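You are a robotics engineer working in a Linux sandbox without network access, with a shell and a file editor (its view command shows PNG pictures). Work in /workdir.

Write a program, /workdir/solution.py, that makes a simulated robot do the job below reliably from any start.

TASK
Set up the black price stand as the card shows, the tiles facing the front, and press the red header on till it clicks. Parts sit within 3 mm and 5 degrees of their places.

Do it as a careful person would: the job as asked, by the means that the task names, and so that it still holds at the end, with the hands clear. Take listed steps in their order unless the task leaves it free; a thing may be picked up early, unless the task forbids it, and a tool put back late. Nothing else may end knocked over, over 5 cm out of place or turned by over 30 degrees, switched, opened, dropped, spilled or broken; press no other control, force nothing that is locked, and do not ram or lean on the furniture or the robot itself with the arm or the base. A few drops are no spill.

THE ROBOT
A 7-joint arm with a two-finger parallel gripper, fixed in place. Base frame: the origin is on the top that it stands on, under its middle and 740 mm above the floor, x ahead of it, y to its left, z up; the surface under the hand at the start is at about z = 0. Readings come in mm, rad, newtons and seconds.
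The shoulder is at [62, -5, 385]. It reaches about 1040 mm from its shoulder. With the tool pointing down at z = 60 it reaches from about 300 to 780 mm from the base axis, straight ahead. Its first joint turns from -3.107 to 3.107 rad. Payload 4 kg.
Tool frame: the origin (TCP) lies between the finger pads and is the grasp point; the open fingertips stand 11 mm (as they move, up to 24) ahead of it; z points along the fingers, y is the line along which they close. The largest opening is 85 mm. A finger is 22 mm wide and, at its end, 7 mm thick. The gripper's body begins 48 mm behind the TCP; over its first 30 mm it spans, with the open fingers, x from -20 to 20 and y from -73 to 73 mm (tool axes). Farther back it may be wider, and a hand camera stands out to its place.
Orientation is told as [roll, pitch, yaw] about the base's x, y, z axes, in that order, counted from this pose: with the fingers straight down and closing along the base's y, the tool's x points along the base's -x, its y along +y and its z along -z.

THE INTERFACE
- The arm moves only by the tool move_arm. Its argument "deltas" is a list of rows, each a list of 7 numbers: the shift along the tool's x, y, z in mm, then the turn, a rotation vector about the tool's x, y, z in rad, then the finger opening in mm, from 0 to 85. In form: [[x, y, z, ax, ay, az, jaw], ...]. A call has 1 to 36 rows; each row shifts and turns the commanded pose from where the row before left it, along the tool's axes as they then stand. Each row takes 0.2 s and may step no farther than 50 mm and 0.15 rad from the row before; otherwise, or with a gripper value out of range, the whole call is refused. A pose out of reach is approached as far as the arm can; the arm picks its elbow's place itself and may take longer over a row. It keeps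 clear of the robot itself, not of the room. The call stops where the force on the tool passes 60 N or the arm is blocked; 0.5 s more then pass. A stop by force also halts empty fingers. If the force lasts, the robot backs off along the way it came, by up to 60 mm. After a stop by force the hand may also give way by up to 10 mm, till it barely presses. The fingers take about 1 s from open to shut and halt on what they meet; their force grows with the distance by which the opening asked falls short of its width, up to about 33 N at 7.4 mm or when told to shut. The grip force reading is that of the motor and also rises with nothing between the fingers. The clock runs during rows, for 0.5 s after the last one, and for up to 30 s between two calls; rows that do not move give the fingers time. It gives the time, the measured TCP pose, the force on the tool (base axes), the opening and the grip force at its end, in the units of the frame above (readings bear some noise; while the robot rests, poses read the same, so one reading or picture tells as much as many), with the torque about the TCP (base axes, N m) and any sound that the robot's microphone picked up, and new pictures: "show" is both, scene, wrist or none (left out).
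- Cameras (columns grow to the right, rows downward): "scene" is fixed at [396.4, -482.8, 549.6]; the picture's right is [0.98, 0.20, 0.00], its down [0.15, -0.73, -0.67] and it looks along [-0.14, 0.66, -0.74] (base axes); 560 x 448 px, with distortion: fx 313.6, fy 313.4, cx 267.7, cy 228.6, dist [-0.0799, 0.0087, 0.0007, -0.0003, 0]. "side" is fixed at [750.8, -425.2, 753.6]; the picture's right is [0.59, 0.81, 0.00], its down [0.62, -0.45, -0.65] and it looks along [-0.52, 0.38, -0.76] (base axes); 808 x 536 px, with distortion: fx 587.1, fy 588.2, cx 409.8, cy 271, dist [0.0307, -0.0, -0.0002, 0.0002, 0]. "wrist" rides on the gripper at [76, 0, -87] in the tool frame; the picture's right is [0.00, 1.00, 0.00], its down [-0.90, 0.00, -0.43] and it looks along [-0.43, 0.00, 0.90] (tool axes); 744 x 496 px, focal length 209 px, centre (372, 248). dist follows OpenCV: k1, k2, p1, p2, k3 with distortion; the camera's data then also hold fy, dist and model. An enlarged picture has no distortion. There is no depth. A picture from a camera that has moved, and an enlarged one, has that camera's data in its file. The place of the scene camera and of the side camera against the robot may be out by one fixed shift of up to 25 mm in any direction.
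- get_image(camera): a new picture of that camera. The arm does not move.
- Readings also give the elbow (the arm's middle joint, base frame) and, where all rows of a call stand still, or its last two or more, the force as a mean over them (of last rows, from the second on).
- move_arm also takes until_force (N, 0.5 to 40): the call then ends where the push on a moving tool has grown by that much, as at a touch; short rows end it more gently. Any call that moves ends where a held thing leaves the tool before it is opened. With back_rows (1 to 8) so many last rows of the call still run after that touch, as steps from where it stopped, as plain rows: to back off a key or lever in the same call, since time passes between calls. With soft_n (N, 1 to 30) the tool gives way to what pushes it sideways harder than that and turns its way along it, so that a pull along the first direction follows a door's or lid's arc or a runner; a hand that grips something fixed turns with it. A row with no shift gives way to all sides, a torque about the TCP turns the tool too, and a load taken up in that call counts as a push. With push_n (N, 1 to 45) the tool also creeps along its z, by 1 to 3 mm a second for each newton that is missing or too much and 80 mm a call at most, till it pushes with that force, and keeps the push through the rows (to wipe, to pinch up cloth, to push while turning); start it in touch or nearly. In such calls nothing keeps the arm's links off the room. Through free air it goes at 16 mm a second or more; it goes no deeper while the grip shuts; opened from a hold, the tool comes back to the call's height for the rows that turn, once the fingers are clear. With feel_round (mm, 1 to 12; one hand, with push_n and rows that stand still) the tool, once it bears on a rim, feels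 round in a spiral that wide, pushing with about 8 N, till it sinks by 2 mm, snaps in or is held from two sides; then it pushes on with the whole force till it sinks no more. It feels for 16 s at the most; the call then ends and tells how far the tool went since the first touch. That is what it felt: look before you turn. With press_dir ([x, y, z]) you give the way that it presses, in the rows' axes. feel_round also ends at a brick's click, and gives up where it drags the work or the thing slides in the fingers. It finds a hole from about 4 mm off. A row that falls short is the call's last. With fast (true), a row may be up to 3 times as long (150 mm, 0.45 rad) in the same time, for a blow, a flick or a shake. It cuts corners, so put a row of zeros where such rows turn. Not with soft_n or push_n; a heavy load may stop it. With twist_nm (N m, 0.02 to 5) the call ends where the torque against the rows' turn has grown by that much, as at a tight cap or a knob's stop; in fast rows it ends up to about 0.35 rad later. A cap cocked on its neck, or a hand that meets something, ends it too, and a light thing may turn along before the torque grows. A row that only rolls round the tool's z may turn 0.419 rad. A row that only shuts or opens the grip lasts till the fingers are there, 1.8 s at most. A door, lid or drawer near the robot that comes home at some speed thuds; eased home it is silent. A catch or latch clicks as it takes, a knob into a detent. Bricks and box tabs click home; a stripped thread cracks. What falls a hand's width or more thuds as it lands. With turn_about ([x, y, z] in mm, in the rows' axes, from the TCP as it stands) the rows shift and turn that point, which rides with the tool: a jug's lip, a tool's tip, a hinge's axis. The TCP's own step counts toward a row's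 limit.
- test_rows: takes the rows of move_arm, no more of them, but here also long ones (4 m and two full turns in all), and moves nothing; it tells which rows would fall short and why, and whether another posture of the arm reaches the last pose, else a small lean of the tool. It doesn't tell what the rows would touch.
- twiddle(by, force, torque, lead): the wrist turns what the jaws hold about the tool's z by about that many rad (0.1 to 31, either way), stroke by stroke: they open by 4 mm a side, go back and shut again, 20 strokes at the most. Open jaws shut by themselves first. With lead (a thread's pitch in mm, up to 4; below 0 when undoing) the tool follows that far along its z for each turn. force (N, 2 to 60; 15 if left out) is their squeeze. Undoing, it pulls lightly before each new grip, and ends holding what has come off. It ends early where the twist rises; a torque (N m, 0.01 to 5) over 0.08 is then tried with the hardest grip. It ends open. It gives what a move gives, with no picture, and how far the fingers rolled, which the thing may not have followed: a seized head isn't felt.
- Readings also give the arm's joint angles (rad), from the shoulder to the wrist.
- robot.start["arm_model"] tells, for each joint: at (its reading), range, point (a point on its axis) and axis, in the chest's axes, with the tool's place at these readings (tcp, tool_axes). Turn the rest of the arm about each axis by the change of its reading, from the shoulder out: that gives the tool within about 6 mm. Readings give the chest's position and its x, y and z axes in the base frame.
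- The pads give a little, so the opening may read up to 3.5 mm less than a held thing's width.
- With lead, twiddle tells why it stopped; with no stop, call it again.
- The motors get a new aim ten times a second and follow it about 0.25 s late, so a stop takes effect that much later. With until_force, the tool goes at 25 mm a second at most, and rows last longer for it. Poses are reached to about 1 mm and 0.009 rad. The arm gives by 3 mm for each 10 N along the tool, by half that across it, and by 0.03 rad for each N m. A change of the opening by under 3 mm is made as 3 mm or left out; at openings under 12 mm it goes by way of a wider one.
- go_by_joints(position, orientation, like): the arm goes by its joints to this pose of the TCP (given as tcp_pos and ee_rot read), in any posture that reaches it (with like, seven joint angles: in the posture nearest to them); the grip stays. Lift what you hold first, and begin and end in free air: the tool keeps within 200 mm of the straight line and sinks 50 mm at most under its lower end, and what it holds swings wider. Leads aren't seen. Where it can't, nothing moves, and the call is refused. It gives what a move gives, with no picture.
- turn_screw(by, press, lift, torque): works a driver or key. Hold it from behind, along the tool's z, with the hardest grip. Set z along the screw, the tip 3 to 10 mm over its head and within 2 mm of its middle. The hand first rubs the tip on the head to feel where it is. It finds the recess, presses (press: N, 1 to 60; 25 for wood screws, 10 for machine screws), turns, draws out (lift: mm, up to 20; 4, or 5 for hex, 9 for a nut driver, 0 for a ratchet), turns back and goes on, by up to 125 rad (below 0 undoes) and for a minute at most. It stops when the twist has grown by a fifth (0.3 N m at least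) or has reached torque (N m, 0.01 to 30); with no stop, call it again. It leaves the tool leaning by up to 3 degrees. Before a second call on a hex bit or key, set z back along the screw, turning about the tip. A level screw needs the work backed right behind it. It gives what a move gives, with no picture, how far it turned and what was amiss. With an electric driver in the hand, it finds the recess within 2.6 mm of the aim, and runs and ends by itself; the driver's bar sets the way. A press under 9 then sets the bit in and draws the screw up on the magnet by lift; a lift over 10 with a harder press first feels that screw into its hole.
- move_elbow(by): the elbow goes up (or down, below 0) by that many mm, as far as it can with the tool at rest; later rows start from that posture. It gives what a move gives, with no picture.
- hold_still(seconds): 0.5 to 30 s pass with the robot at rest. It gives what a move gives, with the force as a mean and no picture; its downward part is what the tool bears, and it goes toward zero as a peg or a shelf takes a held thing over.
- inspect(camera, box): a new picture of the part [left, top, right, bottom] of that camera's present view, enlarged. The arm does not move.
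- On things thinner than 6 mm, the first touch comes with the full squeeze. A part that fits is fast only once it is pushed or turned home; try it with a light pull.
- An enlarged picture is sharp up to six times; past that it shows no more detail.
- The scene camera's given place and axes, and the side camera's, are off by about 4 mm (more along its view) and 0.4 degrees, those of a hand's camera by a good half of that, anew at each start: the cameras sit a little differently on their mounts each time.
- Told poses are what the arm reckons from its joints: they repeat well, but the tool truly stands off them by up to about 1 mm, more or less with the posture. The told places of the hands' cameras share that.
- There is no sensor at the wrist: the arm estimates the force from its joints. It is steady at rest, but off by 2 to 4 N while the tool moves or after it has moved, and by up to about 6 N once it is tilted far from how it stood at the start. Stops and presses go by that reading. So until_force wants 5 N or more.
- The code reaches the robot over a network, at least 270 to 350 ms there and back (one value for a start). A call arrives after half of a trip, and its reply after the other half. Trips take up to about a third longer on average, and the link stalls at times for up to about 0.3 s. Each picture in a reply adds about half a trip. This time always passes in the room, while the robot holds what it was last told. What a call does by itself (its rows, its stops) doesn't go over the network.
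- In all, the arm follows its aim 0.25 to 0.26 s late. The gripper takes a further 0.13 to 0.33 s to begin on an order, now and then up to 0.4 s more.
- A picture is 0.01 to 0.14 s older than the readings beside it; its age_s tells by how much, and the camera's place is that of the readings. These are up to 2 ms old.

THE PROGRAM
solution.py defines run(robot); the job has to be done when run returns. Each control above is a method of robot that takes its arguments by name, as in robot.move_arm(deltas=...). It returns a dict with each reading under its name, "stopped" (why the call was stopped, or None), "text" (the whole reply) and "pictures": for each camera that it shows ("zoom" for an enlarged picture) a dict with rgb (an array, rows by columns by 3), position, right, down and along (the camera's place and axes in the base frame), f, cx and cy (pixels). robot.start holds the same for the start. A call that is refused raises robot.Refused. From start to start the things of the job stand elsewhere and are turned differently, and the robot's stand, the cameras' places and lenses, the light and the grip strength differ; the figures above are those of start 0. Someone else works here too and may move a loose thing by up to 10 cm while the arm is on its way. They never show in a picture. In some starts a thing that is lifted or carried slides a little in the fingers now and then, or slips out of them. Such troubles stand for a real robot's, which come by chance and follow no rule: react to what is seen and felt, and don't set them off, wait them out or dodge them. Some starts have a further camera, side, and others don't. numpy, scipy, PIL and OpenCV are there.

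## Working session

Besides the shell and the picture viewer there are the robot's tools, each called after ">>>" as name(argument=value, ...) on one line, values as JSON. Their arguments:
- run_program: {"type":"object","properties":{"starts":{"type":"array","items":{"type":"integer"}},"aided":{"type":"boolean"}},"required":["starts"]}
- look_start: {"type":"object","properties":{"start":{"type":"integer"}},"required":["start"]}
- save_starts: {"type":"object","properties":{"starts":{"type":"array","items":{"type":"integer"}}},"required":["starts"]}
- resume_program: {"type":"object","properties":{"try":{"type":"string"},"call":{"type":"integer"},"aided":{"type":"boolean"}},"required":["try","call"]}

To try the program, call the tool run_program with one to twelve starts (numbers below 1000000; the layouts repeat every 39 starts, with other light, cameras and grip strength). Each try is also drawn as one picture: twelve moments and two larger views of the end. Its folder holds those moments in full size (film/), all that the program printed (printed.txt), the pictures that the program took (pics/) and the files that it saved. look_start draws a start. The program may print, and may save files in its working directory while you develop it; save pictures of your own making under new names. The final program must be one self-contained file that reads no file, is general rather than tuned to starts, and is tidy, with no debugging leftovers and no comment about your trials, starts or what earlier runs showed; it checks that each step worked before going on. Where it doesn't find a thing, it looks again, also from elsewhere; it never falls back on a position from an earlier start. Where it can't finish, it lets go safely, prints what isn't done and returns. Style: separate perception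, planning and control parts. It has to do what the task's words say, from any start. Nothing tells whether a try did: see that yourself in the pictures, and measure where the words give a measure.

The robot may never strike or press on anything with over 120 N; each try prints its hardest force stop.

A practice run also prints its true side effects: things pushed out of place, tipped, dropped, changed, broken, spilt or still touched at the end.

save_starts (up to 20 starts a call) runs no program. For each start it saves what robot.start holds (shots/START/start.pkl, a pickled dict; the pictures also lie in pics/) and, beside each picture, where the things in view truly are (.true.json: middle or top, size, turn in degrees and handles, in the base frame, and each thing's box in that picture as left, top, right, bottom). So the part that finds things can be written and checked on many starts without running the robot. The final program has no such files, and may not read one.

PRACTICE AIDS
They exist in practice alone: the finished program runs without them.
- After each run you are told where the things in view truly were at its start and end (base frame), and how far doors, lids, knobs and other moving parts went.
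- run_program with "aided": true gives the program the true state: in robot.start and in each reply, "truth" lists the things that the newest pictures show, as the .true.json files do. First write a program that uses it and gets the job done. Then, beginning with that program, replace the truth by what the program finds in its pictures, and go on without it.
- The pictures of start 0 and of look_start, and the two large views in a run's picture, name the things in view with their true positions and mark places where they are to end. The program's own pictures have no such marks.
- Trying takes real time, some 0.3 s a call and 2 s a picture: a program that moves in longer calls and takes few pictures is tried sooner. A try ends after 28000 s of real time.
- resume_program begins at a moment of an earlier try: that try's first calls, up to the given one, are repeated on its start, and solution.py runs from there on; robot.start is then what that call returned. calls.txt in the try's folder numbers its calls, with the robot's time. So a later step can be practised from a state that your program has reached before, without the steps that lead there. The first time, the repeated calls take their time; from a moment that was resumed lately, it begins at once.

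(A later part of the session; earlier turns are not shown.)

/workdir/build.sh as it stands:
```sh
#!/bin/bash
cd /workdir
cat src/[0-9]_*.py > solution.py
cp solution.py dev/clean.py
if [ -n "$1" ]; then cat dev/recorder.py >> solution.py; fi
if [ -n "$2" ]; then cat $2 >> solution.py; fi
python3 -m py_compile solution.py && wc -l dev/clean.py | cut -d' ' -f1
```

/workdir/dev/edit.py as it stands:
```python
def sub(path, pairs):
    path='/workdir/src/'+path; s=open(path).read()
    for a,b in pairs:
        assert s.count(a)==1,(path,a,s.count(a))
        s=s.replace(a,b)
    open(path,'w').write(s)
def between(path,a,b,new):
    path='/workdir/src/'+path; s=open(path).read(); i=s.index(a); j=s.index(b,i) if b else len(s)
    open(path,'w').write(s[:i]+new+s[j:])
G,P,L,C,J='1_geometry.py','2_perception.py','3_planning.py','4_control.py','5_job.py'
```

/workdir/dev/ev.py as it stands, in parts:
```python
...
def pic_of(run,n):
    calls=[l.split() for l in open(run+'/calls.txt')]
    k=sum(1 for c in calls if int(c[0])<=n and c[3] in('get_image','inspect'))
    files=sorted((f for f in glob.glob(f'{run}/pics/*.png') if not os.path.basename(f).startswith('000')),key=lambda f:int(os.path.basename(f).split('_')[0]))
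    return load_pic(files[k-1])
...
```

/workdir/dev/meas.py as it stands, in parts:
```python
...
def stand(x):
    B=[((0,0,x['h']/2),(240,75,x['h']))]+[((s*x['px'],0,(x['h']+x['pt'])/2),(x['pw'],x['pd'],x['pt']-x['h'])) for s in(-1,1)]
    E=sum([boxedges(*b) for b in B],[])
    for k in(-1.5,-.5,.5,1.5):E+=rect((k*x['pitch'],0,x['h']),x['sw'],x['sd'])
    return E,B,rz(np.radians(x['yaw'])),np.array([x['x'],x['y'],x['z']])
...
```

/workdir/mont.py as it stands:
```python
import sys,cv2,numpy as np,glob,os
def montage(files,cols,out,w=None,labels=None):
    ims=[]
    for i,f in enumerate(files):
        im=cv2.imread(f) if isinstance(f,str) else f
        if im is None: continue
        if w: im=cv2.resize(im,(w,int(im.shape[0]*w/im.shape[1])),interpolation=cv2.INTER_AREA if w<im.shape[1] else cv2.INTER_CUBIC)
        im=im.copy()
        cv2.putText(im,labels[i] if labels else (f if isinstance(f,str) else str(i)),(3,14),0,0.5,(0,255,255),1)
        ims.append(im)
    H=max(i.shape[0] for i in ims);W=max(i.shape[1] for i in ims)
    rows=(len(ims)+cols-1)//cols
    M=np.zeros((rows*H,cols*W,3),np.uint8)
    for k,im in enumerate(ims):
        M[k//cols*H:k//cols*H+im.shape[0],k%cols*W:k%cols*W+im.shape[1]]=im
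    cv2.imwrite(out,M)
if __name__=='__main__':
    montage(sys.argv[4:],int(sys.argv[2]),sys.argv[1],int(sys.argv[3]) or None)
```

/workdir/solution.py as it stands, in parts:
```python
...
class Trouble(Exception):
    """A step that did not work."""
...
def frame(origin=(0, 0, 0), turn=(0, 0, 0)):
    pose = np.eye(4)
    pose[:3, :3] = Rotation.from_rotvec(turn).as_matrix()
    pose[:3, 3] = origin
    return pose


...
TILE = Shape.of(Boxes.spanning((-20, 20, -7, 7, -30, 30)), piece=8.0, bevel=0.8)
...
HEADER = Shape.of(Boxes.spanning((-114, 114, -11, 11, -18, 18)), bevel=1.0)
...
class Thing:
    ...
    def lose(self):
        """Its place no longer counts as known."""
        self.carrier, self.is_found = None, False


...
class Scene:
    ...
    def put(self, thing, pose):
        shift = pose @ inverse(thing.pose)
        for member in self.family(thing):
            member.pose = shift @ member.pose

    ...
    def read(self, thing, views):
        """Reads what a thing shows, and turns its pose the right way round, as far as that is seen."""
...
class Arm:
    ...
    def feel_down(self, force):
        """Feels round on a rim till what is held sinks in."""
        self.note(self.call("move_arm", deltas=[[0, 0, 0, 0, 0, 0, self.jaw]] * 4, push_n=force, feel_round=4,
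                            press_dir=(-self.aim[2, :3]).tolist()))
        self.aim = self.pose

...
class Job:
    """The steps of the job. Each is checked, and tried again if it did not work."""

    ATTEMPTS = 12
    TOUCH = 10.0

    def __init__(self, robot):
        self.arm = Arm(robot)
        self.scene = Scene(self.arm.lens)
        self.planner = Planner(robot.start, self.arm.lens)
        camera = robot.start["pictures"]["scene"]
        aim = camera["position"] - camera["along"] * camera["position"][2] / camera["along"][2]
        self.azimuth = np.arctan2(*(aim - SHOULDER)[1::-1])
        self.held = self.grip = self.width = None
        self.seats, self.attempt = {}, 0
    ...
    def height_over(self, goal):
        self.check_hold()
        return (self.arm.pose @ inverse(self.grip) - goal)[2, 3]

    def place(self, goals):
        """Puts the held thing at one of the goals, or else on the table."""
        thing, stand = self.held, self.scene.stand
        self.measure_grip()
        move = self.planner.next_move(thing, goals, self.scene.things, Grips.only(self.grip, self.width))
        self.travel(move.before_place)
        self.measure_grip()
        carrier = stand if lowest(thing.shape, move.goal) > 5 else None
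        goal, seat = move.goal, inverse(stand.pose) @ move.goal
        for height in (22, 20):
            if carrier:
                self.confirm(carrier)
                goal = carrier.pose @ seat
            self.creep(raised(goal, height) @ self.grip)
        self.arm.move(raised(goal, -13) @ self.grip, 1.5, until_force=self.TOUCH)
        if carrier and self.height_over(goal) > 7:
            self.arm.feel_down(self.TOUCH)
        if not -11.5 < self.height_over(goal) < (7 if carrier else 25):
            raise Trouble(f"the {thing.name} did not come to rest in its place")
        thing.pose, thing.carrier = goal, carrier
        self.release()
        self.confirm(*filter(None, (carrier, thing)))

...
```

>>> run_program(starts=[158,159,160,161,162,163,164,165,166,167,168,169])

```text
start 158: the program ran to its end; ended at 551 s after 206 calls; force stops 0; side effects: none; picture: runs/031_start158/film.png
truly, at the start (base frame, mm): price stand middle [425.0, -189.0, 42.0], turned -164.0 degrees; currency tile middle [616.0, -197.0, 39.0], turned 152.0 degrees; number two tile middle [717.0, -160.0, 39.0], turned 152.0 degrees; number six tile middle [194.0, -203.0, 39.0], turned 169.0 degrees; number two tile middle [108.0, -268.0, 39.0], turned 169.0 degrees; sale header middle [415.0, -329.0, 11.0], turned 166.0 degrees; number nine tile middle [653.0, -126.0, 39.0], turned 152.0 degrees; tile holder middle [666.0, -178.0, 9.0], turned 152.0 degrees; number three tile middle [679.0, -231.0, 39.0], turned 152.0 degrees
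truly, at the end (base frame, mm): price stand middle [425.0, -189.0, 42.0], turned -164.0 degrees; currency tile middle [491.0, -170.0, 43.0], turned -164.0 degrees; number two tile middle [359.0, -209.0, 43.0], turned -164.0 degrees; number six tile middle [403.0, -196.0, 43.0], turned -164.0 degrees; number two tile middle [447.0, -183.0, 43.0], turned -164.0 degrees; sale header middle [425.0, -189.0, 92.0], turned -164.0 degrees; number nine tile middle [653.0, -126.0, 39.0], turned 152.0 degrees; number three tile middle [679.0, -231.0, 39.0], turned 152.0 degrees; number nine tile middle [179.0, -281.0, 39.0], turned 169.0 degrees; tile holder middle [666.0, -178.0, 9.0], turned 152.0 degrees; price change card middle [395.0, -493.0, 133.0], turned 178.0 degrees; tile holder middle [151.0, -235.0, 9.0], turned 169.0 degrees; number four tile middle [123.0, -189.0, 39.0], turned 169.0 degrees
Trying again, as the header did not click.
The price stand is set up as the card shows, and the header has clicked on.

start 159: the simulator could not run this start; take another

start 160: the program ran to its end; ended at 337 s after 138 calls; force stops 0; side effects: none; picture: runs/031_start160/film.png
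truly, at the start (base frame, mm): price stand middle [521.0, 121.0, 42.0], turned -146.0 degrees; currency tile middle [741.0, 231.0, 39.0], turned -106.0 degrees; number two tile middle [684.0, 323.0, 39.0], turned -106.0 degrees; number six tile middle [292.0, -36.0, 39.0], turned -115.0 degrees; number two tile middle [333.0, -135.0, 39.0], turned -115.0 degrees; sale header middle [589.0, 55.0, 18.0], turned -132.0 degrees; number nine tile middle [664.0, 254.0, 39.0], turned -106.0 degrees; tile holder middle [713.0, 277.0, 9.0], turned -106.0 degrees
truly, at the end (base frame, mm): price stand middle [521.0, 121.0, 42.0], turned -146.0 degrees; currency tile middle [578.0, 160.0, 43.0], turned -146.0 degrees; number two tile middle [540.0, 134.0, 43.0], turned -146.0 degrees; number six tile middle [502.0, 108.0, 43.0], turned -146.0 degrees; number two tile middle [463.0, 83.0, 43.0], turned -146.0 degrees; sale header middle [521.0, 121.0, 92.0], turned -146.0 degrees; number nine tile middle [664.0, 254.0, 39.0], turned -106.0 degrees; tile holder middle [713.0, 277.0, 9.0], turned -106.0 degrees; number nine tile middle [364.0, -70.0, 39.0], turned -115.0 degrees; price change card middle [705.0, -42.0, 133.0], turned -131.0 degrees; number three tile middle [761.0, 300.0, 39.0], turned -106.0 degrees; tile holder middle [312.0, -86.0, 9.0], turned -115.0 degrees; number four tile middle [261.0, -101.0, 39.0], turned -115.0 degrees
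The price stand is set up as the card shows, and the header has clicked on.

start 161: the program ran to its end; ended at 375 s after 140 calls; force stops 0; side effects: none; picture: runs/031_start161/film.png
truly, at the start (base frame, mm): price stand middle [346.0, 77.0, 42.0], turned -39.0 degrees; currency tile middle [188.0, 348.0, 39.0], turned -17.0 degrees; number two tile middle [95.0, 293.0, 39.0], turned -17.0 degrees; number six tile middle [410.0, -174.0, 39.0], turned -41.0 degrees; number two tile middle [517.0, -162.0, 39.0], turned -41.0 degrees; sale header middle [374.0, 174.0, 18.0], turned -48.0 degrees; number four tile middle [464.0, -222.0, 39.0], turned -41.0 degrees; number nine tile middle [463.0, -114.0, 39.0], turned -41.0 degrees; tile holder middle [463.0, -168.0, 9.0], turned -41.0 degrees
truly, at the end (base frame, mm): price stand middle [347.0, 77.0, 42.0], turned -39.0 degrees; currency tile middle [293.0, 120.0, 43.0], turned -39.0 degrees; number two tile middle [329.0, 91.0, 43.0], turned -39.0 degrees; number six tile middle [364.0, 63.0, 43.0], turned -39.0 degrees; number two tile middle [400.0, 34.0, 43.0], turned -39.0 degrees; sale header middle [347.0, 77.0, 92.0], turned -39.0 degrees; number nine tile middle [463.0, -114.0, 39.0], turned -41.0 degrees; price change card middle [529.0, 233.0, 133.0], turned -39.0 degrees; tile holder middle [463.0, -168.0, 9.0], turned -41.0 degrees; number four tile middle [464.0, -222.0, 39.0], turned -41.0 degrees; number nine tile middle [164.0, 272.0, 39.0], turned -17.0 degrees; tile holder middle [141.0, 320.0, 9.0], turned -17.0 degrees
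The price stand is set up as the card shows, and the header has clicked on.

start 162: the program ran to its end; ended at 364 s after 140 calls; force stops 0; side effects: none; picture: runs/031_start162/film.png
truly, at the start (base frame, mm): price stand middle [483.0, 124.0, 42.0], turned -118.0 degrees; currency tile middle [665.0, 323.0, 39.0], turned -135.0 degrees; number two tile middle [659.0, 431.0, 39.0], turned -135.0 degrees; number six tile middle [333.0, -45.0, 39.0], turned -152.0 degrees; number two tile middle [307.0, -149.0, 39.0], turned -152.0 degrees; sale header middle [569.0, 23.0, 18.0], turned -132.0 degrees; price change card middle [744.0, -6.0, 133.0], turned -136.0 degrees; number nine tile middle [370.0, -115.0, 39.0], turned -152.0 degrees; tile holder middle [320.0, -97.0, 9.0], turned -152.0 degrees; number four tile middle [269.0, -78.0, 39.0], turned -152.0 degrees
truly, at the end (base frame, mm): price stand middle [484.0, 124.0, 42.0], turned -119.0 degrees; currency tile middle [517.0, 185.0, 43.0], turned -119.0 degrees; number two tile middle [495.0, 144.0, 43.0], turned -118.0 degrees; number six tile middle [473.0, 104.0, 43.0], turned -119.0 degrees; number two tile middle [451.0, 63.0, 43.0], turned -119.0 degrees; sale header middle [484.0, 124.0, 92.0], turned 62.0 degrees; number nine tile middle [370.0, -115.0, 39.0], turned -152.0 degrees; number four tile middle [269.0, -78.0, 39.0], turned -152.0 degrees; number nine tile middle [608.0, 380.0, 39.0], turned -135.0 degrees; tile holder middle [320.0, -97.0, 9.0], turned -152.0 degrees; price change card middle [744.0, -6.0, 133.0], turned -136.0 degrees; tile holder middle [662.0, 377.0, 9.0], turned -135.0 degrees; number three tile middle [716.0, 374.0,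 39.0], turned -135.0 degrees
The price stand is set up as the card shows, and the header has clicked on.

start 163: the program ran to its end; ended at 313 s after 136 calls; force stops 0; side effects: none; picture: runs/031_start163/film.png
truly, at the start (base frame, mm): price stand middle [565.0, -175.0, 42.0], turned 147.0 degrees; currency tile middle [650.0, -396.0, 39.0], turned 135.0 degrees; number two tile middle [758.0, -392.0, 39.0], turned 135.0 degrees; number six tile middle [491.0, 57.0, 39.0], turned 145.0 degrees; number two tile middle [386.0, 32.0, 39.0], turned 145.0 degrees; sale header middle [455.0, -266.0, 18.0], turned 137.0 degrees; number four tile middle [431.0, 98.0, 39.0], turned 145.0 degrees; tile holder middle [438.0, 45.0, 9.0], turned 145.0 degrees; number nine tile middle [445.0, -9.0, 39.0], turned 145.0 degrees
truly, at the end (base frame, mm): price stand middle [565.0, -175.0, 42.0], turned 147.0 degrees; currency tile middle [622.0, -212.0, 43.0], turned 147.0 degrees; number two tile middle [584.0, -187.0, 43.0], turned 147.0 degrees; number six tile middle [545.0, -162.0, 43.0], turned 147.0 degrees; number two tile middle [507.0, -136.0, 43.0], turned 147.0 degrees; sale header middle [565.0, -175.0, 92.0], turned 147.0 degrees; number nine tile middle [445.0, -9.0, 39.0], turned 145.0 degrees; number nine tile middle [707.0, -340.0, 39.0], turned 135.0 degrees; tile holder middle [438.0, 45.0, 9.0], turned 145.0 degrees; number four tile middle [431.0, 98.0, 39.0], turned 145.0 degrees; tile holder middle [704.0, -394.0, 9.0], turned 135.0 degrees; price change card middle [397.0, -401.0, 133.0], turned 134.0 degrees; number three tile middle [701.0, -448.0, 39.0], turned 135.0 degrees
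The price stand is set up as the card shows, and the header has clicked on.

start 164: the program ran to its end; ended at 328 s after 136 calls; force stops 0; side effects: none; picture: runs/031_start164/film.png
truly, at the start (base frame, mm): price stand middle [467.0, 319.0, 42.0], turned -139.0 degrees; currency tile middle [734.0, 151.0, 39.0], turned -172.0 degrees; number two tile middle [794.0, 240.0, 39.0], turned -172.0 degrees; number six tile middle [287.0, 360.0, 39.0], turned 177.0 degrees; number two tile middle [211.0, 284.0, 39.0], turned 177.0 degrees; sale header middle [401.0, 166.0, 18.0], turned -171.0 degrees; number four tile middle [215.0, 364.0, 39.0], turned 177.0 degrees; tile holder middle [249.0, 322.0, 9.0], turned 177.0 degrees; number nine tile middle [282.0, 280.0, 39.0], turned 177.0 degrees
truly, at the end (base frame, mm): price stand middle [467.0, 319.0, 42.0], turned -139.0 degrees; currency tile middle [519.0, 365.0, 43.0], turned -139.0 degrees; number two tile middle [484.0, 334.0, 43.0], turned -138.0 degrees; number six tile middle [450.0, 304.0, 43.0], turned -139.0 degrees; number two tile middle [416.0, 274.0, 43.0], turned -139.0 degrees; sale header middle [467.0, 319.0, 92.0], turned -139.0 degrees; number nine tile middle [282.0, 280.0, 39.0], turned 177.0 degrees; tile holder middle [249.0, 322.0, 9.0], turned 177.0 degrees; number four tile middle [215.0, 364.0, 39.0], turned 177.0 degrees; number nine tile middle [723.0, 230.0, 39.0], turned -172.0 degrees; price change card middle [446.0, 13.0, 133.0], turned 178.0 degrees; tile holder middle [764.0, 196.0, 9.0], turned -172.0 degrees
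The price stand is set up as the card shows, and the header has clicked on.

start 165: the program ran to its end; ended at 460 s after 160 calls; force stops 0; side effects: none; picture: runs/031_start165/film.png
truly, at the start (base frame, mm): price stand middle [543.0, -156.0, 42.0], turned 122.0 degrees; currency tile middle [692.0, -279.0, 39.0], turned 113.0 degrees; number two tile middle [794.0, -314.0, 39.0], turned 113.0 degrees; number six tile middle [448.0, 77.0, 39.0], turned 108.0 degrees; number two tile middle [349.0, 121.0, 39.0], turned 108.0 degrees; sale header middle [383.0, -146.0, 11.0], turned 137.0 degrees; number four tile middle [425.0, 146.0, 39.0], turned 108.0 degrees; number nine tile middle [372.0, 53.0, 39.0], turned 108.0 degrees; tile holder middle [398.0, 99.0, 9.0], turned 108.0 degrees
truly, at the end (base frame, mm): price stand middle [543.0, -156.0, 42.0], turned 122.0 degrees; currency tile middle [580.0, -214.0, 43.0], turned 121.0 degrees; number two tile middle [555.0, -175.0, 43.0], turned 122.0 degrees; number six tile middle [531.0, -137.0, 43.0], turned 121.0 degrees; number two tile middle [506.0, -97.0, 43.0], turned 122.0 degrees; sale header middle [543.0, -156.0, 92.0], turned 122.0 degrees; number nine tile middle [766.0, -248.0, 39.0], turned 113.0 degrees; tile holder middle [743.0, -296.0, 9.0], turned 113.0 degrees; number three tile middle [721.0, -345.0, 39.0], turned 113.0 degrees; number nine tile middle [371.0, 53.0, 39.0], turned 108.0 degrees; price change card middle [395.0, -388.0, 133.0], turned 131.0 degrees; tile holder middle [398.0, 99.0, 9.0], turned 108.0 degrees; number four tile middle [425.0, 146.0, 39.0], turned 108.0 degrees
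The price stand is set up as the card shows, and the header has clicked on.

start 166: the program ran to its end; ended at 379 s after 154 calls; force stops 0; side effects: none; picture: runs/031_start166/film.png
truly, at the start (base frame, mm): price stand middle [463.0, 112.0, 42.0], turned 40.0 degrees; currency tile middle [319.0, -67.0, 39.0], turned 76.0 degrees; number two tile middle [380.0, -156.0, 39.0], turned 76.0 degrees; number six tile middle [638.0, 208.0, 39.0], turned 35.0 degrees; number two tile middle [650.0, 315.0, 39.0], turned 35.0 degrees; sale header middle [431.0, 210.0, 18.0], turned 47.0 degrees; number nine tile middle [397.0, -86.0, 39.0], turned 76.0 degrees; tile holder middle [349.0, -111.0, 9.0], turned 76.0 degrees; number three tile middle [302.0, -137.0, 39.0], turned 76.0 degrees; number nine tile middle [591.0, 273.0, 39.0], turned 35.0 degrees; number four tile middle [696.0, 250.0, 39.0], turned 35.0 degrees; tile holder middle [644.0, 261.0, 9.0], turned 35.0 degrees
truly, at the end (base frame, mm): price stand middle [463.0, 112.0, 42.0], turned 40.0 degrees; currency tile middle [410.0, 67.0, 43.0], turned 40.0 degrees; number two tile middle [516.0, 156.0, 43.0], turned 40.0 degrees; number six tile middle [480.0, 126.0, 43.0], turned 40.0 degrees; number two tile middle [445.0, 97.0, 43.0], turned 40.0 degrees; sale header middle [463.0, 112.0, 92.0], turned 40.0 degrees; number nine tile middle [397.0, -86.0, 39.0], turned 76.0 degrees; number nine tile middle [591.0, 273.0, 39.0], turned 35.0 degrees; tile holder middle [349.0, -111.0, 9.0], turned 76.0 degrees; tile holder middle [644.0, 261.0, 9.0], turned 35.0 degrees; number four tile middle [696.0, 250.0, 39.0], turned 35.0 degrees; number three tile middle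 [302.0, -137.0, 39.0], turned 76.0 degrees; price change card middle [267.0, 276.0, 133.0], turned 47.0 degrees
Trying again, as the header is not where it was.
The price stand is set up as the card shows, and the header has clicked on.

start 167: the program ran to its end; ended at 349 s after 139 calls; force stops 0; side effects: none; picture: runs/031_start167/film.png
truly, at the start (base frame, mm): price stand middle [268.0, -155.0, 42.0], turned -173.0 degrees; currency tile middle [579.0, -185.0, 39.0], turned -141.0 degrees; number two tile middle [585.0, -77.0, 39.0], turned -141.0 degrees; number six tile middle [65.0, -175.0, 39.0], turned -172.0 degrees; number two tile middle [5.0, -264.0, 39.0], turned -172.0 degrees; sale header middle [272.0, -245.0, 18.0], turned -176.0 degrees; number nine tile middle [529.0, -122.0, 39.0], turned -141.0 degrees; number three tile middle [635.0, -139.0, 39.0], turned -141.0 degrees; tile holder middle [582.0, -131.0, 9.0], turned -141.0 degrees
truly, at the end (base frame, mm): price stand middle [268.0, -155.0, 42.0], turned -173.0 degrees; currency tile middle [336.0, -147.0, 43.0], turned -173.0 degrees; number two tile middle [199.0, -163.0, 43.0], turned -173.0 degrees; number six tile middle [245.0, -157.0, 43.0], turned -174.0 degrees; number two tile middle [290.0, -152.0, 43.0], turned -173.0 degrees; sale header middle [268.0, -155.0, 92.0], turned -173.0 degrees; number nine tile middle [529.0, -122.0, 39.0], turned -141.0 degrees; tile holder middle [582.0, -131.0, 9.0], turned -141.0 degrees; number three tile middle [635.0, -139.0, 39.0], turned -141.0 degrees; number nine tile middle [77.0, -254.0, 39.0], turned -172.0 degrees; price change card middle [210.0, -433.0, 133.0], turned 172.0 degrees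; tile holder middle [35.0, -220.0, 9.0], turned -172.0 degrees; number four tile middle [-6.0, -185.0, 39.0], turned -172.0 degrees
The price stand is set up as the card shows, and the header has clicked on.

start 168: the program ran to its end; ended at 479 s after 156 calls; force stops 0; side effects: none; picture: runs/031_start168/film.png
truly, at the start (base frame, mm): price stand middle [403.0, -255.0, 42.0], turned -2.0 degrees; currency tile middle [619.0, -434.0, 39.0], turned -175.0 degrees; number two tile middle [683.0, -348.0, 39.0], turned -175.0 degrees; number six tile middle [107.0, -215.0, 39.0], turned 158.0 degrees; number two tile middle [10.0, -263.0, 39.0], turned 158.0 degrees; sale header middle [334.0, -372.0, 11.0], turned 7.0 degrees; price change card middle [330.0, -552.0, 133.0], turned 177.0 degrees; number nine tile middle [611.0, -355.0, 39.0], turned -175.0 degrees; tile holder middle [651.0, -391.0, 9.0], turned -175.0 degrees; number nine tile middle [77.0, -289.0, 39.0], turned 158.0 degrees
truly, at the end (base frame, mm): price stand middle [403.0, -255.0, 42.0], turned -2.0 degrees; currency tile middle [334.0, -253.0, 43.0], turned -1.0 degrees; number two tile middle [380.0, -254.0, 43.0], turned -1.0 degrees; number six tile middle [426.0, -255.0, 43.0], turned -1.0 degrees; number two tile middle [472.0, -257.0, 43.0], turned -1.0 degrees; sale header middle [403.0, -255.0, 92.0], turned -2.0 degrees; price change card middle [330.0, -552.0, 133.0], turned 177.0 degrees; number nine tile middle [611.0, -355.0, 39.0], turned -175.0 degrees; tile holder middle [651.0, -391.0, 9.0], turned -175.0 degrees; number three tile middle [691.0, -428.0, 39.0], turned -175.0 degrees; number nine tile middle [77.0, -289.0,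 39.0], turned 158.0 degrees; tile holder middle [58.0, -239.0, 9.0], turned 158.0 degrees; number four tile middle [40.0, -189.0, 39.0], turned 158.0 degrees
The price stand is set up as the card shows, and the header has clicked on.

start 169: the program ran to its end; ended at 532 s after 209 calls; force stops 0; side effects: none; picture: runs/031_start169/film.png
truly, at the start (base frame, mm): price stand middle [489.0, 187.0, 42.0], turned -147.0 degrees; currency tile middle [721.0, 333.0, 39.0], turned -99.0 degrees; number two tile middle [654.0, 417.0, 39.0], turned -99.0 degrees; number six tile middle [350.0, 16.0, 39.0], turned -149.0 degrees; number two tile middle [329.0, -90.0, 39.0], turned -149.0 degrees; sale header middle [560.0, 102.0, 11.0], turned 42.0 degrees; number nine tile middle [391.0, -53.0, 39.0], turned -149.0 degrees; tile holder middle [339.0, -37.0, 9.0], turned -149.0 degrees; number four tile middle [288.0, -21.0, 39.0], turned -149.0 degrees; price change card middle [758.0, 52.0, 133.0], turned -140.0 degrees
truly, at the end (base frame, mm): price stand middle [489.0, 187.0, 42.0], turned -147.0 degrees; currency tile middle [547.0, 224.0, 43.0], turned -147.0 degrees; number two tile middle [508.0, 199.0, 43.0], turned -147.0 degrees; number six tile middle [470.0, 174.0, 43.0], turned -147.0 degrees; number two tile middle [431.0, 149.0, 43.0], turned -146.0 degrees; sale header middle [489.0, 187.0, 92.0], turned -147.0 degrees; number nine tile middle [642.0, 346.0, 39.0], turned -99.0 degrees; tile holder middle [687.0, 375.0, 9.0], turned -99.0 degrees; number nine tile middle [391.0, -53.0, 39.0], turned -149.0 degrees; number four tile middle [288.0, -21.0, 39.0], turned -149.0 degrees; tile holder middle [339.0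, -37.0, 9.0], turned -149.0 degrees; number three tile middle [733.0, 404.0, 39.0], turned -99.0 degrees; price change card middle [758.0, 52.0, 133.0], turned -140.0 degrees
Trying again, as the header is not where it was.
The price stand is set up as the card shows, and the header has clicked on.
```

```bash
cd /workdir && sed -n '118,206p' runs/031_start158/calls.txt | cut -c1-150; ls runs/031_start158/pics | grep png | tail -32 | tr '\n' ' '
```

```text
118 349.9 s go_by_joints
119 350.2 s inspect
120 354.7 s move_arm
121 355.8 s move_arm
122 360.2 s move_arm
123 361.6 s move_arm
124 365.5 s move_arm
125 365.9 s inspect
126 368.3 s move_arm
127 370.6 s go_by_joints
128 374.0 s go_by_joints
129 374.5 s inspect
130 377.3 s move_arm
131 377.6 s inspect
132 380.0 s move_arm
133 381.6 s move_arm
134 386.7 s move_arm
135 387.1 s inspect
136 397.2 s go_by_joints
137 398.4 s go_by_joints
138 398.8 s inspect
139 399.5 s inspect
140 401.0 s move_arm
141 401.3 s inspect
142 402.6 s move_arm
143 406.4 s move_arm
144 407.8 s move_arm
145 411.6 s move_arm
146 412.1 s inspect
147 414.0 s move_arm
148 417.2 s go_by_joints
149 417.6 s inspect
150 419.7 s move_arm
151 423.0 s move_arm
152 424.1 s move_arm
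153 427.6 s move_arm
154 428.7 s move_arm
155 429.9 s move_arm
156 431.6 s move_arm
157 432.0 s get_image
158 434.1 s go_by_joints
159 434.5 s inspect
160 440.0 s go_by_joints
161 440.3 s inspect
162 447.3 s go_by_joints
163 447.7 s inspect
164 457.1 s go_by_joints
165 457.5 s inspect
166 463.9 s go_by_joints
167 464.2 s inspect
168 471.2 s go_by_joints
169 471.5 s inspect
170 477.0 s go_by_joints
171 477.3 s inspect
172 484.3 s go_by_joints
173 484.6 s inspect
174 490.1 s go_by_joints
175 490.4 s inspect
176 496.4 s go_by_joints
177 496.7 s inspect
178 500.3 s move_arm
179 505.1 s go_by_joints
180 505.4 s inspect
181 508.4 s move_arm
182 508.7 s inspect
183 510.9 s move_arm
184 512.6 s move_arm
185 514.8 s move_arm
186 515.2 s inspect
187 516.8 s go_by_joints
188 517.2 s inspect
189 517.9 s inspect
190 519.5 s move_arm
191 519.8 s inspect
192 521.1 s move_arm
193 525.4 s move_arm
194 526.8 s move_arm
195 530.6 s move_arm
196 531.0 s inspect
197 533.5 s move_arm
198 534.8 s go_by_joints
199 535.1 s inspect
200 537.3 s move_arm
201 541.9 s move_arm
202 542.9 s move_arm
203 544.3 s move_arm
204 546.7 s move_arm
205 550.7 s go_by_joints
206 551.0 s inspect
140_zoom.png 145_zoom.png 149_zoom.png 156_zoom.png 160_zoom.png 162_zoom.png 167_zoom.png 170_zoom.png 171_zoom.png 174_zoom.png 179_zoom.png 182_zoom.png 191_wrist.png 193_zoom.png 195_zoom.png 198_zoom.png 200_zoom.png 202_zoom.png 205_zoom.png 207_zoom.png 209_zoom.png 211_zoom.png 214_zoom.png 217_zoom.png 219_zoom.png 223_zoom.png 225_zoom.png 226_zoom.png 228_zoom.png 234_zoom.png 237_zoom.png 244_zoom.png 
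```

```bash
cd /workdir/dev && python3 - <<'E'
from ev import *
from mont import montage
run='/workdir/runs/031_start158'
ns=[125,131,138,141,146,149,159,161,163,173,175,177]
montage([pic_of(run,n)['rgb'][...,::-1].copy() for n in ns],4,'/workdir/tmp/m.png',400,[str(n) for n in ns])
E
```

```text
(no output)
```

View /workdir/tmp/m.png

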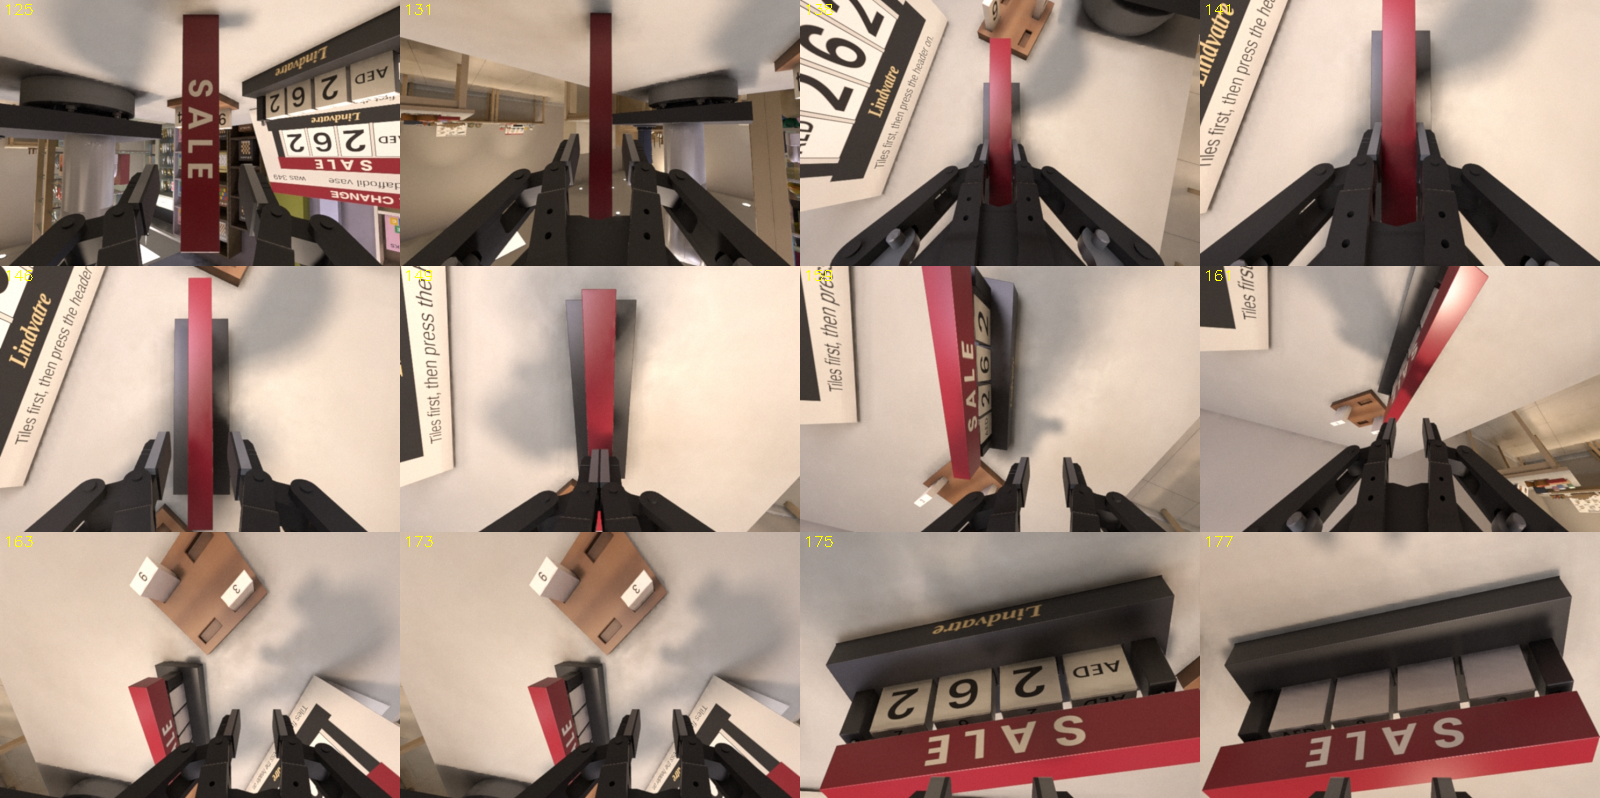

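```bash
cd /workdir && python3 - <<'E'
import glob,re
rows=[]
for f in sorted(glob.glob('runs/0[23]*/trace.txt')):
    L=[l for l in open(f) if ' off ' not in l]
    for i,l in enumerate(L):
        m=re.search(r"move_arm \{'until_force': 10.0\} \[([^\]]*)\].* w ([\d.]+) STOP",l)
        if not m or i<2: continue
        p=re.search(r"move_arm \{'until_force': 15.0\} \[([^\]]*)\]",L[i-1])
        if not p or 'confirm stand' not in L[i-2]: continue
        z=float(m.group(1).split()[2]); z0=float(p.group(1).split()[2])
        feel='feel_round' in L[i+1]
        sunk=z-float(re.search(r"\} \[([^\]]*)\]",L[i+1]).group(1).split()[2]) if feel else 0
        rows.append((float(m.group(2))>18,round(z-z0+20,1),feel,round(sunk,1),f[5:-10]))
for hd in (True,False):
    R=sorted(r[1:] for r in rows if r[0]==hd)
    import numpy as np
    h=np.array([r[0] for r in R]); print('header' if hd else 'tile',len(R),np.histogram(h,np.arange(-12,18,1))[0])
    print([r for r in R if r[0]>3 and (hd or r[0]<11.5)])
E
```

```text
header 59 [ 0  0  0  0  0  1  0  0  0  0  1  2  9 20 10  5  0  0  3  4  0  0  1  0
  1  2  0  0  0]
[(3.2, False, 0, '027_start135'), (3.8, False, 0, '027_start143'), (3.9, False, 0, '027_start143'), (6.0, False, 0, '027_start133'), (6.4, False, 0, '027_start136'), (6.7, False, 0, '029_start151'), (7.0, False, 0, '029_start150'), (7.1, False, 0, '026_start126'), (7.3, True, 5.8, '029_start149'), (7.6, True, 5.8, '026_start129'), (10.3, True, 9.1, '025_start33'), (12.9, True, 0.3, '030_start20'), (13.2, True, 0.8, '030_start0'), (13.3, True, 0.7, '030_start0')]
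tile 162 [ 0  0  0  0  0  0  0  0  0  0  1  3 49 69 24  4  0  3  1  0  0  0  0  2
  3  2  0  1  0]
[(3.3, False, 0, '026_start122'), (3.4, False, 0, '029_start155'), (3.7, False, 0, '025_start33'), (3.9, False, 0, '026_start130'), (5.2, False, 0, '026_start126'), (5.5, False, 0, '027_start139'), (5.9, False, 0, '026_start131'), (6.3, False, 0, '027_start139')]
```

```bash
cd /workdir && cp -r src old/src_v5 && cp solution.py old/solution_031.py && cd dev && python3 - <<'E'
from edit import *
sub(J,[('''        if carrier and self.height_over(goal) > 7:
            self.arm.feel_down(self.TOUCH)
        if not -11.5 < self.height_over(goal) < (7 if carrier else 25):
''','''        highest = self.SEATED_BELOW[thing.shape] if carrier else np.inf
        if self.height_over(goal) > highest:
            self.arm.feel_down(self.TOUCH)
        if not -11.5 < self.height_over(goal) < highest:
'''),
('''    TOUCH = 10.0
''','''    TOUCH = 10.0
    SEATED_BELOW = {TILE: 9.0, HEADER: 5.0}  # What touches higher up is on a slot's rim or on the pegs.
''')])
E
cd .. && cat > dev/x_lose.py <<'E'

# dev only: the stand counts as lost once the header is on it
_release1 = Job.release
_ONCE = []
def _release(self):
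    thing = self.held
    _release1(self)
    if thing.shape is HEADER and thing.carrier and not _ONCE:
        _ONCE.append(1); self.scene.put(self.scene.stand, frame((6, -7, 0)) @ self.scene.stand.pose); self.scene.stand.lose()
        raise Trouble("the stand is lost on purpose")
Job.release = _release
E
./build.sh dev dev/x_lose.py
```

```text
1854
```

>>> run_program(starts=[158,150,22,0], aided=true)

```text
start 158: the program ran to its end; ended at 465 s after 166 calls; force stops 0; side effects: none; picture: runs/032_start158/film.png
truly, at the start (base frame, mm): price stand middle [425.0, -189.0, 42.0], turned -164.0 degrees; currency tile middle [616.0, -197.0, 39.0], turned 152.0 degrees; number two tile middle [717.0, -160.0, 39.0], turned 152.0 degrees; number six tile middle [194.0, -203.0, 39.0], turned 169.0 degrees; number two tile middle [108.0, -268.0, 39.0], turned 169.0 degrees; sale header middle [415.0, -329.0, 11.0], turned 166.0 degrees; number nine tile middle [653.0, -126.0, 39.0], turned 152.0 degrees; tile holder middle [666.0, -178.0, 9.0], turned 152.0 degrees; number three tile middle [679.0, -231.0, 39.0], turned 152.0 degrees
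truly, at the end (base frame, mm): price stand middle [425.0, -190.0, 42.0], turned -164.0 degrees; currency tile middle [491.0, -170.0, 43.0], turned -164.0 degrees; number two tile middle [359.0, -209.0, 43.0], turned -164.0 degrees; number six tile middle [403.0, -196.0, 43.0], turned -164.0 degrees; number two tile middle [447.0, -183.0, 43.0], turned -164.0 degrees; sale header middle [425.0, -190.0, 92.0], turned -164.0 degrees; number nine tile middle [653.0, -126.0, 39.0], turned 152.0 degrees; number three tile middle [679.0, -231.0, 39.0], turned 152.0 degrees; number nine tile middle [179.0, -281.0, 39.0], turned 169.0 degrees; tile holder middle [666.0, -178.0, 9.0], turned 152.0 degrees; price change card middle [395.0, -493.0, 133.0], turned 178.0 degrees; tile holder middle [151.0, -235.0, 9.0], turned 169.0 degrees; number four tile middle [123.0, -189.0, 39.0], turned 169.0 degrees
Trying again, as the stand is lost on purpose.
The price stand is set up as the card shows, and the header has clicked on.
calls 166 cpu 55 MB 293 GOOD 1.0 mm 0 deg

start 150: the program ran to its end; ended at 476 s after 171 calls; force stops 0; side effects: none; picture: runs/032_start150/film.png
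truly, at the start (base frame, mm): price stand middle [446.0, 169.0, 42.0], turned -133.0 degrees; currency tile middle [598.0, 332.0, 39.0], turned -151.0 degrees; number two tile middle [623.0, 437.0, 39.0], turned -151.0 degrees; number six tile middle [301.0, -77.0, 39.0], turned -174.0 degrees; number two tile middle [238.0, -164.0, 39.0], turned -174.0 degrees; sale header middle [482.0, 18.0, 11.0], turned 58.0 degrees; number nine tile middle [559.0, 403.0, 39.0], turned -151.0 degrees; tile holder middle [610.0, 385.0, 9.0], turned -151.0 degrees; number three tile middle [661.0, 367.0, 39.0], turned -151.0 degrees; number four tile middle [229.0, -85.0, 39.0], turned -174.0 degrees; tile holder middle [270.0, -121.0, 9.0], turned -174.0 degrees
truly, at the end (base frame, mm): price stand middle [446.0, 169.0, 42.0], turned -133.0 degrees; currency tile middle [493.0, 220.0, 43.0], turned -133.0 degrees; number two tile middle [461.0, 186.0, 43.0], turned -133.0 degrees; number six tile middle [430.0, 152.0, 43.0], turned -133.0 degrees; number two tile middle [399.0, 118.0, 43.0], turned -133.0 degrees; sale header middle [446.0, 169.0, 92.0], turned 47.0 degrees; number nine tile middle [559.0, 403.0, 39.0], turned -151.0 degrees; tile holder middle [610.0, 385.0, 9.0], turned -151.0 degrees; number three tile middle [661.0, 367.0, 39.0], turned -151.0 degrees; number four tile middle [229.0, -85.0, 39.0], turned -174.0 degrees; price change card middle [664.0, -50.0, 133.0], turned -132.0 degrees; tile holder middle [270.0, -121.0, 9.0], turned -174.0 degrees; number nine tile middle [310.0, -156.0, 39.0], turned -174.0 degrees
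Trying again, as the stand is lost on purpose.
The price stand is set up as the card shows, and the header has clicked on.
calls 171 cpu 66 MB 291 GOOD 0.7 mm 0 deg

start 22: the program ran to its end; ended at 368 s after 147 calls; force stops 0; side effects: none; picture: runs/032_start22/film.png
truly, at the start (base frame, mm): price stand middle [313.0, 384.0, 42.0], turned 107.0 degrees; currency tile middle [294.0, 139.0, 39.0], turned 82.0 degrees; number two tile middle [363.0, 57.0, 39.0], turned 82.0 degrees; number six tile middle [356.0, 619.0, 39.0], turned 121.0 degrees; number two tile middle [250.0, 639.0, 39.0], turned 121.0 degrees; sale header middle [181.0, 372.0, 18.0], turned 84.0 degrees; number nine tile middle [287.0, 577.0, 39.0], turned 121.0 degrees; tile holder middle [303.0, 629.0, 9.0], turned 121.0 degrees; number four tile middle [319.0, 680.0, 39.0], turned 121.0 degrees; price change card middle [13.0, 454.0, 133.0], turned 87.0 degrees; number nine tile middle [373.0, 129.0, 39.0], turned 82.0 degrees
truly, at the end (base frame, mm): price stand middle [313.0, 384.0, 42.0], turned 107.0 degrees; currency tile middle [332.0, 318.0, 43.0], turned 107.0 degrees; number two tile middle [320.0, 362.0, 43.0], turned 107.0 degrees; number six tile middle [306.0, 406.0, 43.0], turned 107.0 degrees; number two tile middle [293.0, 450.0, 43.0], turned 107.0 degrees; sale header middle [313.0, 384.0, 92.0], turned -73.0 degrees; number nine tile middle [287.0, 577.0, 39.0], turned 121.0 degrees; tile holder middle [303.0, 629.0, 9.0], turned 121.0 degrees; number nine tile middle [373.0, 128.0, 39.0], turned 82.0 degrees; number four tile middle [319.0, 680.0, 39.0], turned 121.0 degrees; tile holder middle [329.0, 98.0, 9.0], turned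 82.0 degrees; price change card middle [13.0, 454.0, 133.0], turned 87.0 degrees; number three tile middle [284.0, 68.0, 39.0], turned 82.0 degrees
Trying again, as the stand is lost on purpose.
The price stand is set up as the card shows, and the header has clicked on.
calls 147 cpu 31 MB 290 GOOD 1.2 mm 0 deg

start 0: the program ran to its end; ended at 412 s after 147 calls; force stops 0; side effects: none; picture: runs/032_start0/film.png
truly, at the start (base frame, mm): price stand middle [275.0, -142.0, 42.0], turned -163.0 degrees; currency tile middle [516.0, -305.0, 39.0], turned -164.0 degrees; number two tile middle [563.0, -209.0, 39.0], turned -164.0 degrees; number six tile middle [33.0, -176.0, 39.0], turned -158.0 degrees; number two tile middle [-4.0, -277.0, 39.0], turned -158.0 degrees; sale header middle [257.0, -313.0, 18.0], turned -178.0 degrees; number nine tile middle [494.0, -228.0, 39.0], turned -164.0 degrees; number three tile middle [585.0, -286.0, 39.0], turned -164.0 degrees; tile holder middle [539.0, -257.0, 9.0], turned -164.0 degrees
truly, at the end (base frame, mm): price stand middle [275.0, -142.0, 42.0], turned -163.0 degrees; currency tile middle [341.0, -121.0, 43.0], turned -163.0 degrees; number two tile middle [210.0, -162.0, 43.0], turned -163.0 degrees; number six tile middle [254.0, -148.0, 43.0], turned -163.0 degrees; number two tile middle [298.0, -135.0, 43.0], turned -164.0 degrees; sale header middle [275.0, -142.0, 92.0], turned -163.0 degrees; number nine tile middle [494.0, -228.0, 39.0], turned -164.0 degrees; tile holder middle [539.0, -257.0, 9.0], turned -164.0 degrees
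Trying again, as the stand is lost on purpose.
The price stand is set up as the card shows, and the header has clicked on.
calls 147 cpu 31 MB 296 GOOD 1.2 mm 1 deg
```

```bash
cd /workdir && cat > dev/x_quit.py <<'E'

# dev only: an unexpected error while the second tile is held
_place1 = Job.place
_COUNT = []
def _place(self, goals):
    _COUNT.append(1)
    if len(_COUNT) == 2: raise ValueError("an error was forced")
    _place1(self, goals)
Job.place = _place
E
./build.sh dev dev/x_quit.py
```

```text
1854
```

>>> run_program(starts=[1], aided=true)

```text
start 1: the program ran to its end; ended at 221 s after 67 calls; force stops 0; side effects: none; picture: runs/033_start1/film.png
truly, at the start (base frame, mm): price stand middle [433.0, 48.0, 42.0], turned -140.0 degrees; currency tile middle [651.0, 158.0, 39.0], turned -154.0 degrees; number two tile middle [681.0, 261.0, 39.0], turned -154.0 degrees; number six tile middle [241.0, -138.0, 39.0], turned -143.0 degrees; number two tile middle [232.0, -246.0, 39.0], turned -143.0 degrees; sale header middle [533.0, -14.0, 18.0], turned -148.0 degrees; price change card middle [664.0, -124.0, 133.0], turned -138.0 degrees; number nine tile middle [616.0, 230.0, 39.0], turned -154.0 degrees; number three tile middle [716.0, 189.0, 39.0], turned -154.0 degrees; number nine tile middle [289.0, -202.0, 39.0], turned -143.0 degrees; tile holder middle [666.0, 210.0, 9.0], turned -154.0 degrees; tile holder middle [236.0, -192.0, 9.0], turned -143.0 degrees
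truly, at the end (base frame, mm): price stand middle [433.0, 48.0, 42.0], turned -140.0 degrees; currency tile middle [651.0, 158.0, 39.0], turned -154.0 degrees; number two tile middle [681.0, 261.0, 39.0], turned -154.0 degrees; number six tile middle [416.0, 33.0, 43.0], turned -140.0 degrees; number two tile middle [431.0, 170.0, 30.0], turned -45.0 degrees; sale header middle [533.0, -14.0, 18.0], turned -148.0 degrees; number nine tile middle [616.0, 230.0, 39.0], turned -154.0 degrees; tile holder middle [666.0, 210.0, 9.0], turned -154.0 degrees; number three tile middle [716.0, 189.0, 39.0], turned -154.0 degrees; price change card middle [664.0, -124.0, 133.0], turned -138.0 degrees; number nine tile middle [289.0, -202.0, 39.0], turned -143.0 degrees; tile holder middle [236.0, -192.0, 9.0], turned -143.0 degrees
Stopped, as an error was forced: 3 of the tiles still to be set, the header not pressed on.
calls 67 cpu 56 MB 295 BAD 177.8 mm 95 deg
```

```bash
cd /workdir && cat build.sh && ./build.sh && wc -l solution.py && diff old/solution_031.py solution.py; python -c "import ast;ast.parse(open('solution.py').read());print('ok')"; grep -n -i -E "truth|open\(|pickle|debug|trace|imwrite|savez" solution.py
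```

```text
#!/bin/bash
cd /workdir
cat src/[0-9]_*.py > solution.py
cp solution.py dev/clean.py
if [ -n "$1" ]; then cat dev/recorder.py >> solution.py; fi
if [ -n "$2" ]; then cat $2 >> solution.py; fi
python3 -m py_compile solution.py && wc -l dev/clean.py | cut -d' ' -f1
1854
1854 solution.py
1492a1493
>     SEATED_BELOW = {TILE: 9.0, HEADER: 5.0}  # What touches higher up is on a slot's rim or on the pegs.
1695c1696,1697
<         if carrier and self.height_over(goal) > 7:
---
>         highest = self.SEATED_BELOW[thing.shape] if carrier else np.inf
>         if self.height_over(goal) > highest:
1697c1699
<         if not -11.5 < self.height_over(goal) < (7 if carrier else 25):
---
>         if not -11.5 < self.height_over(goal) < highest:
ok
```

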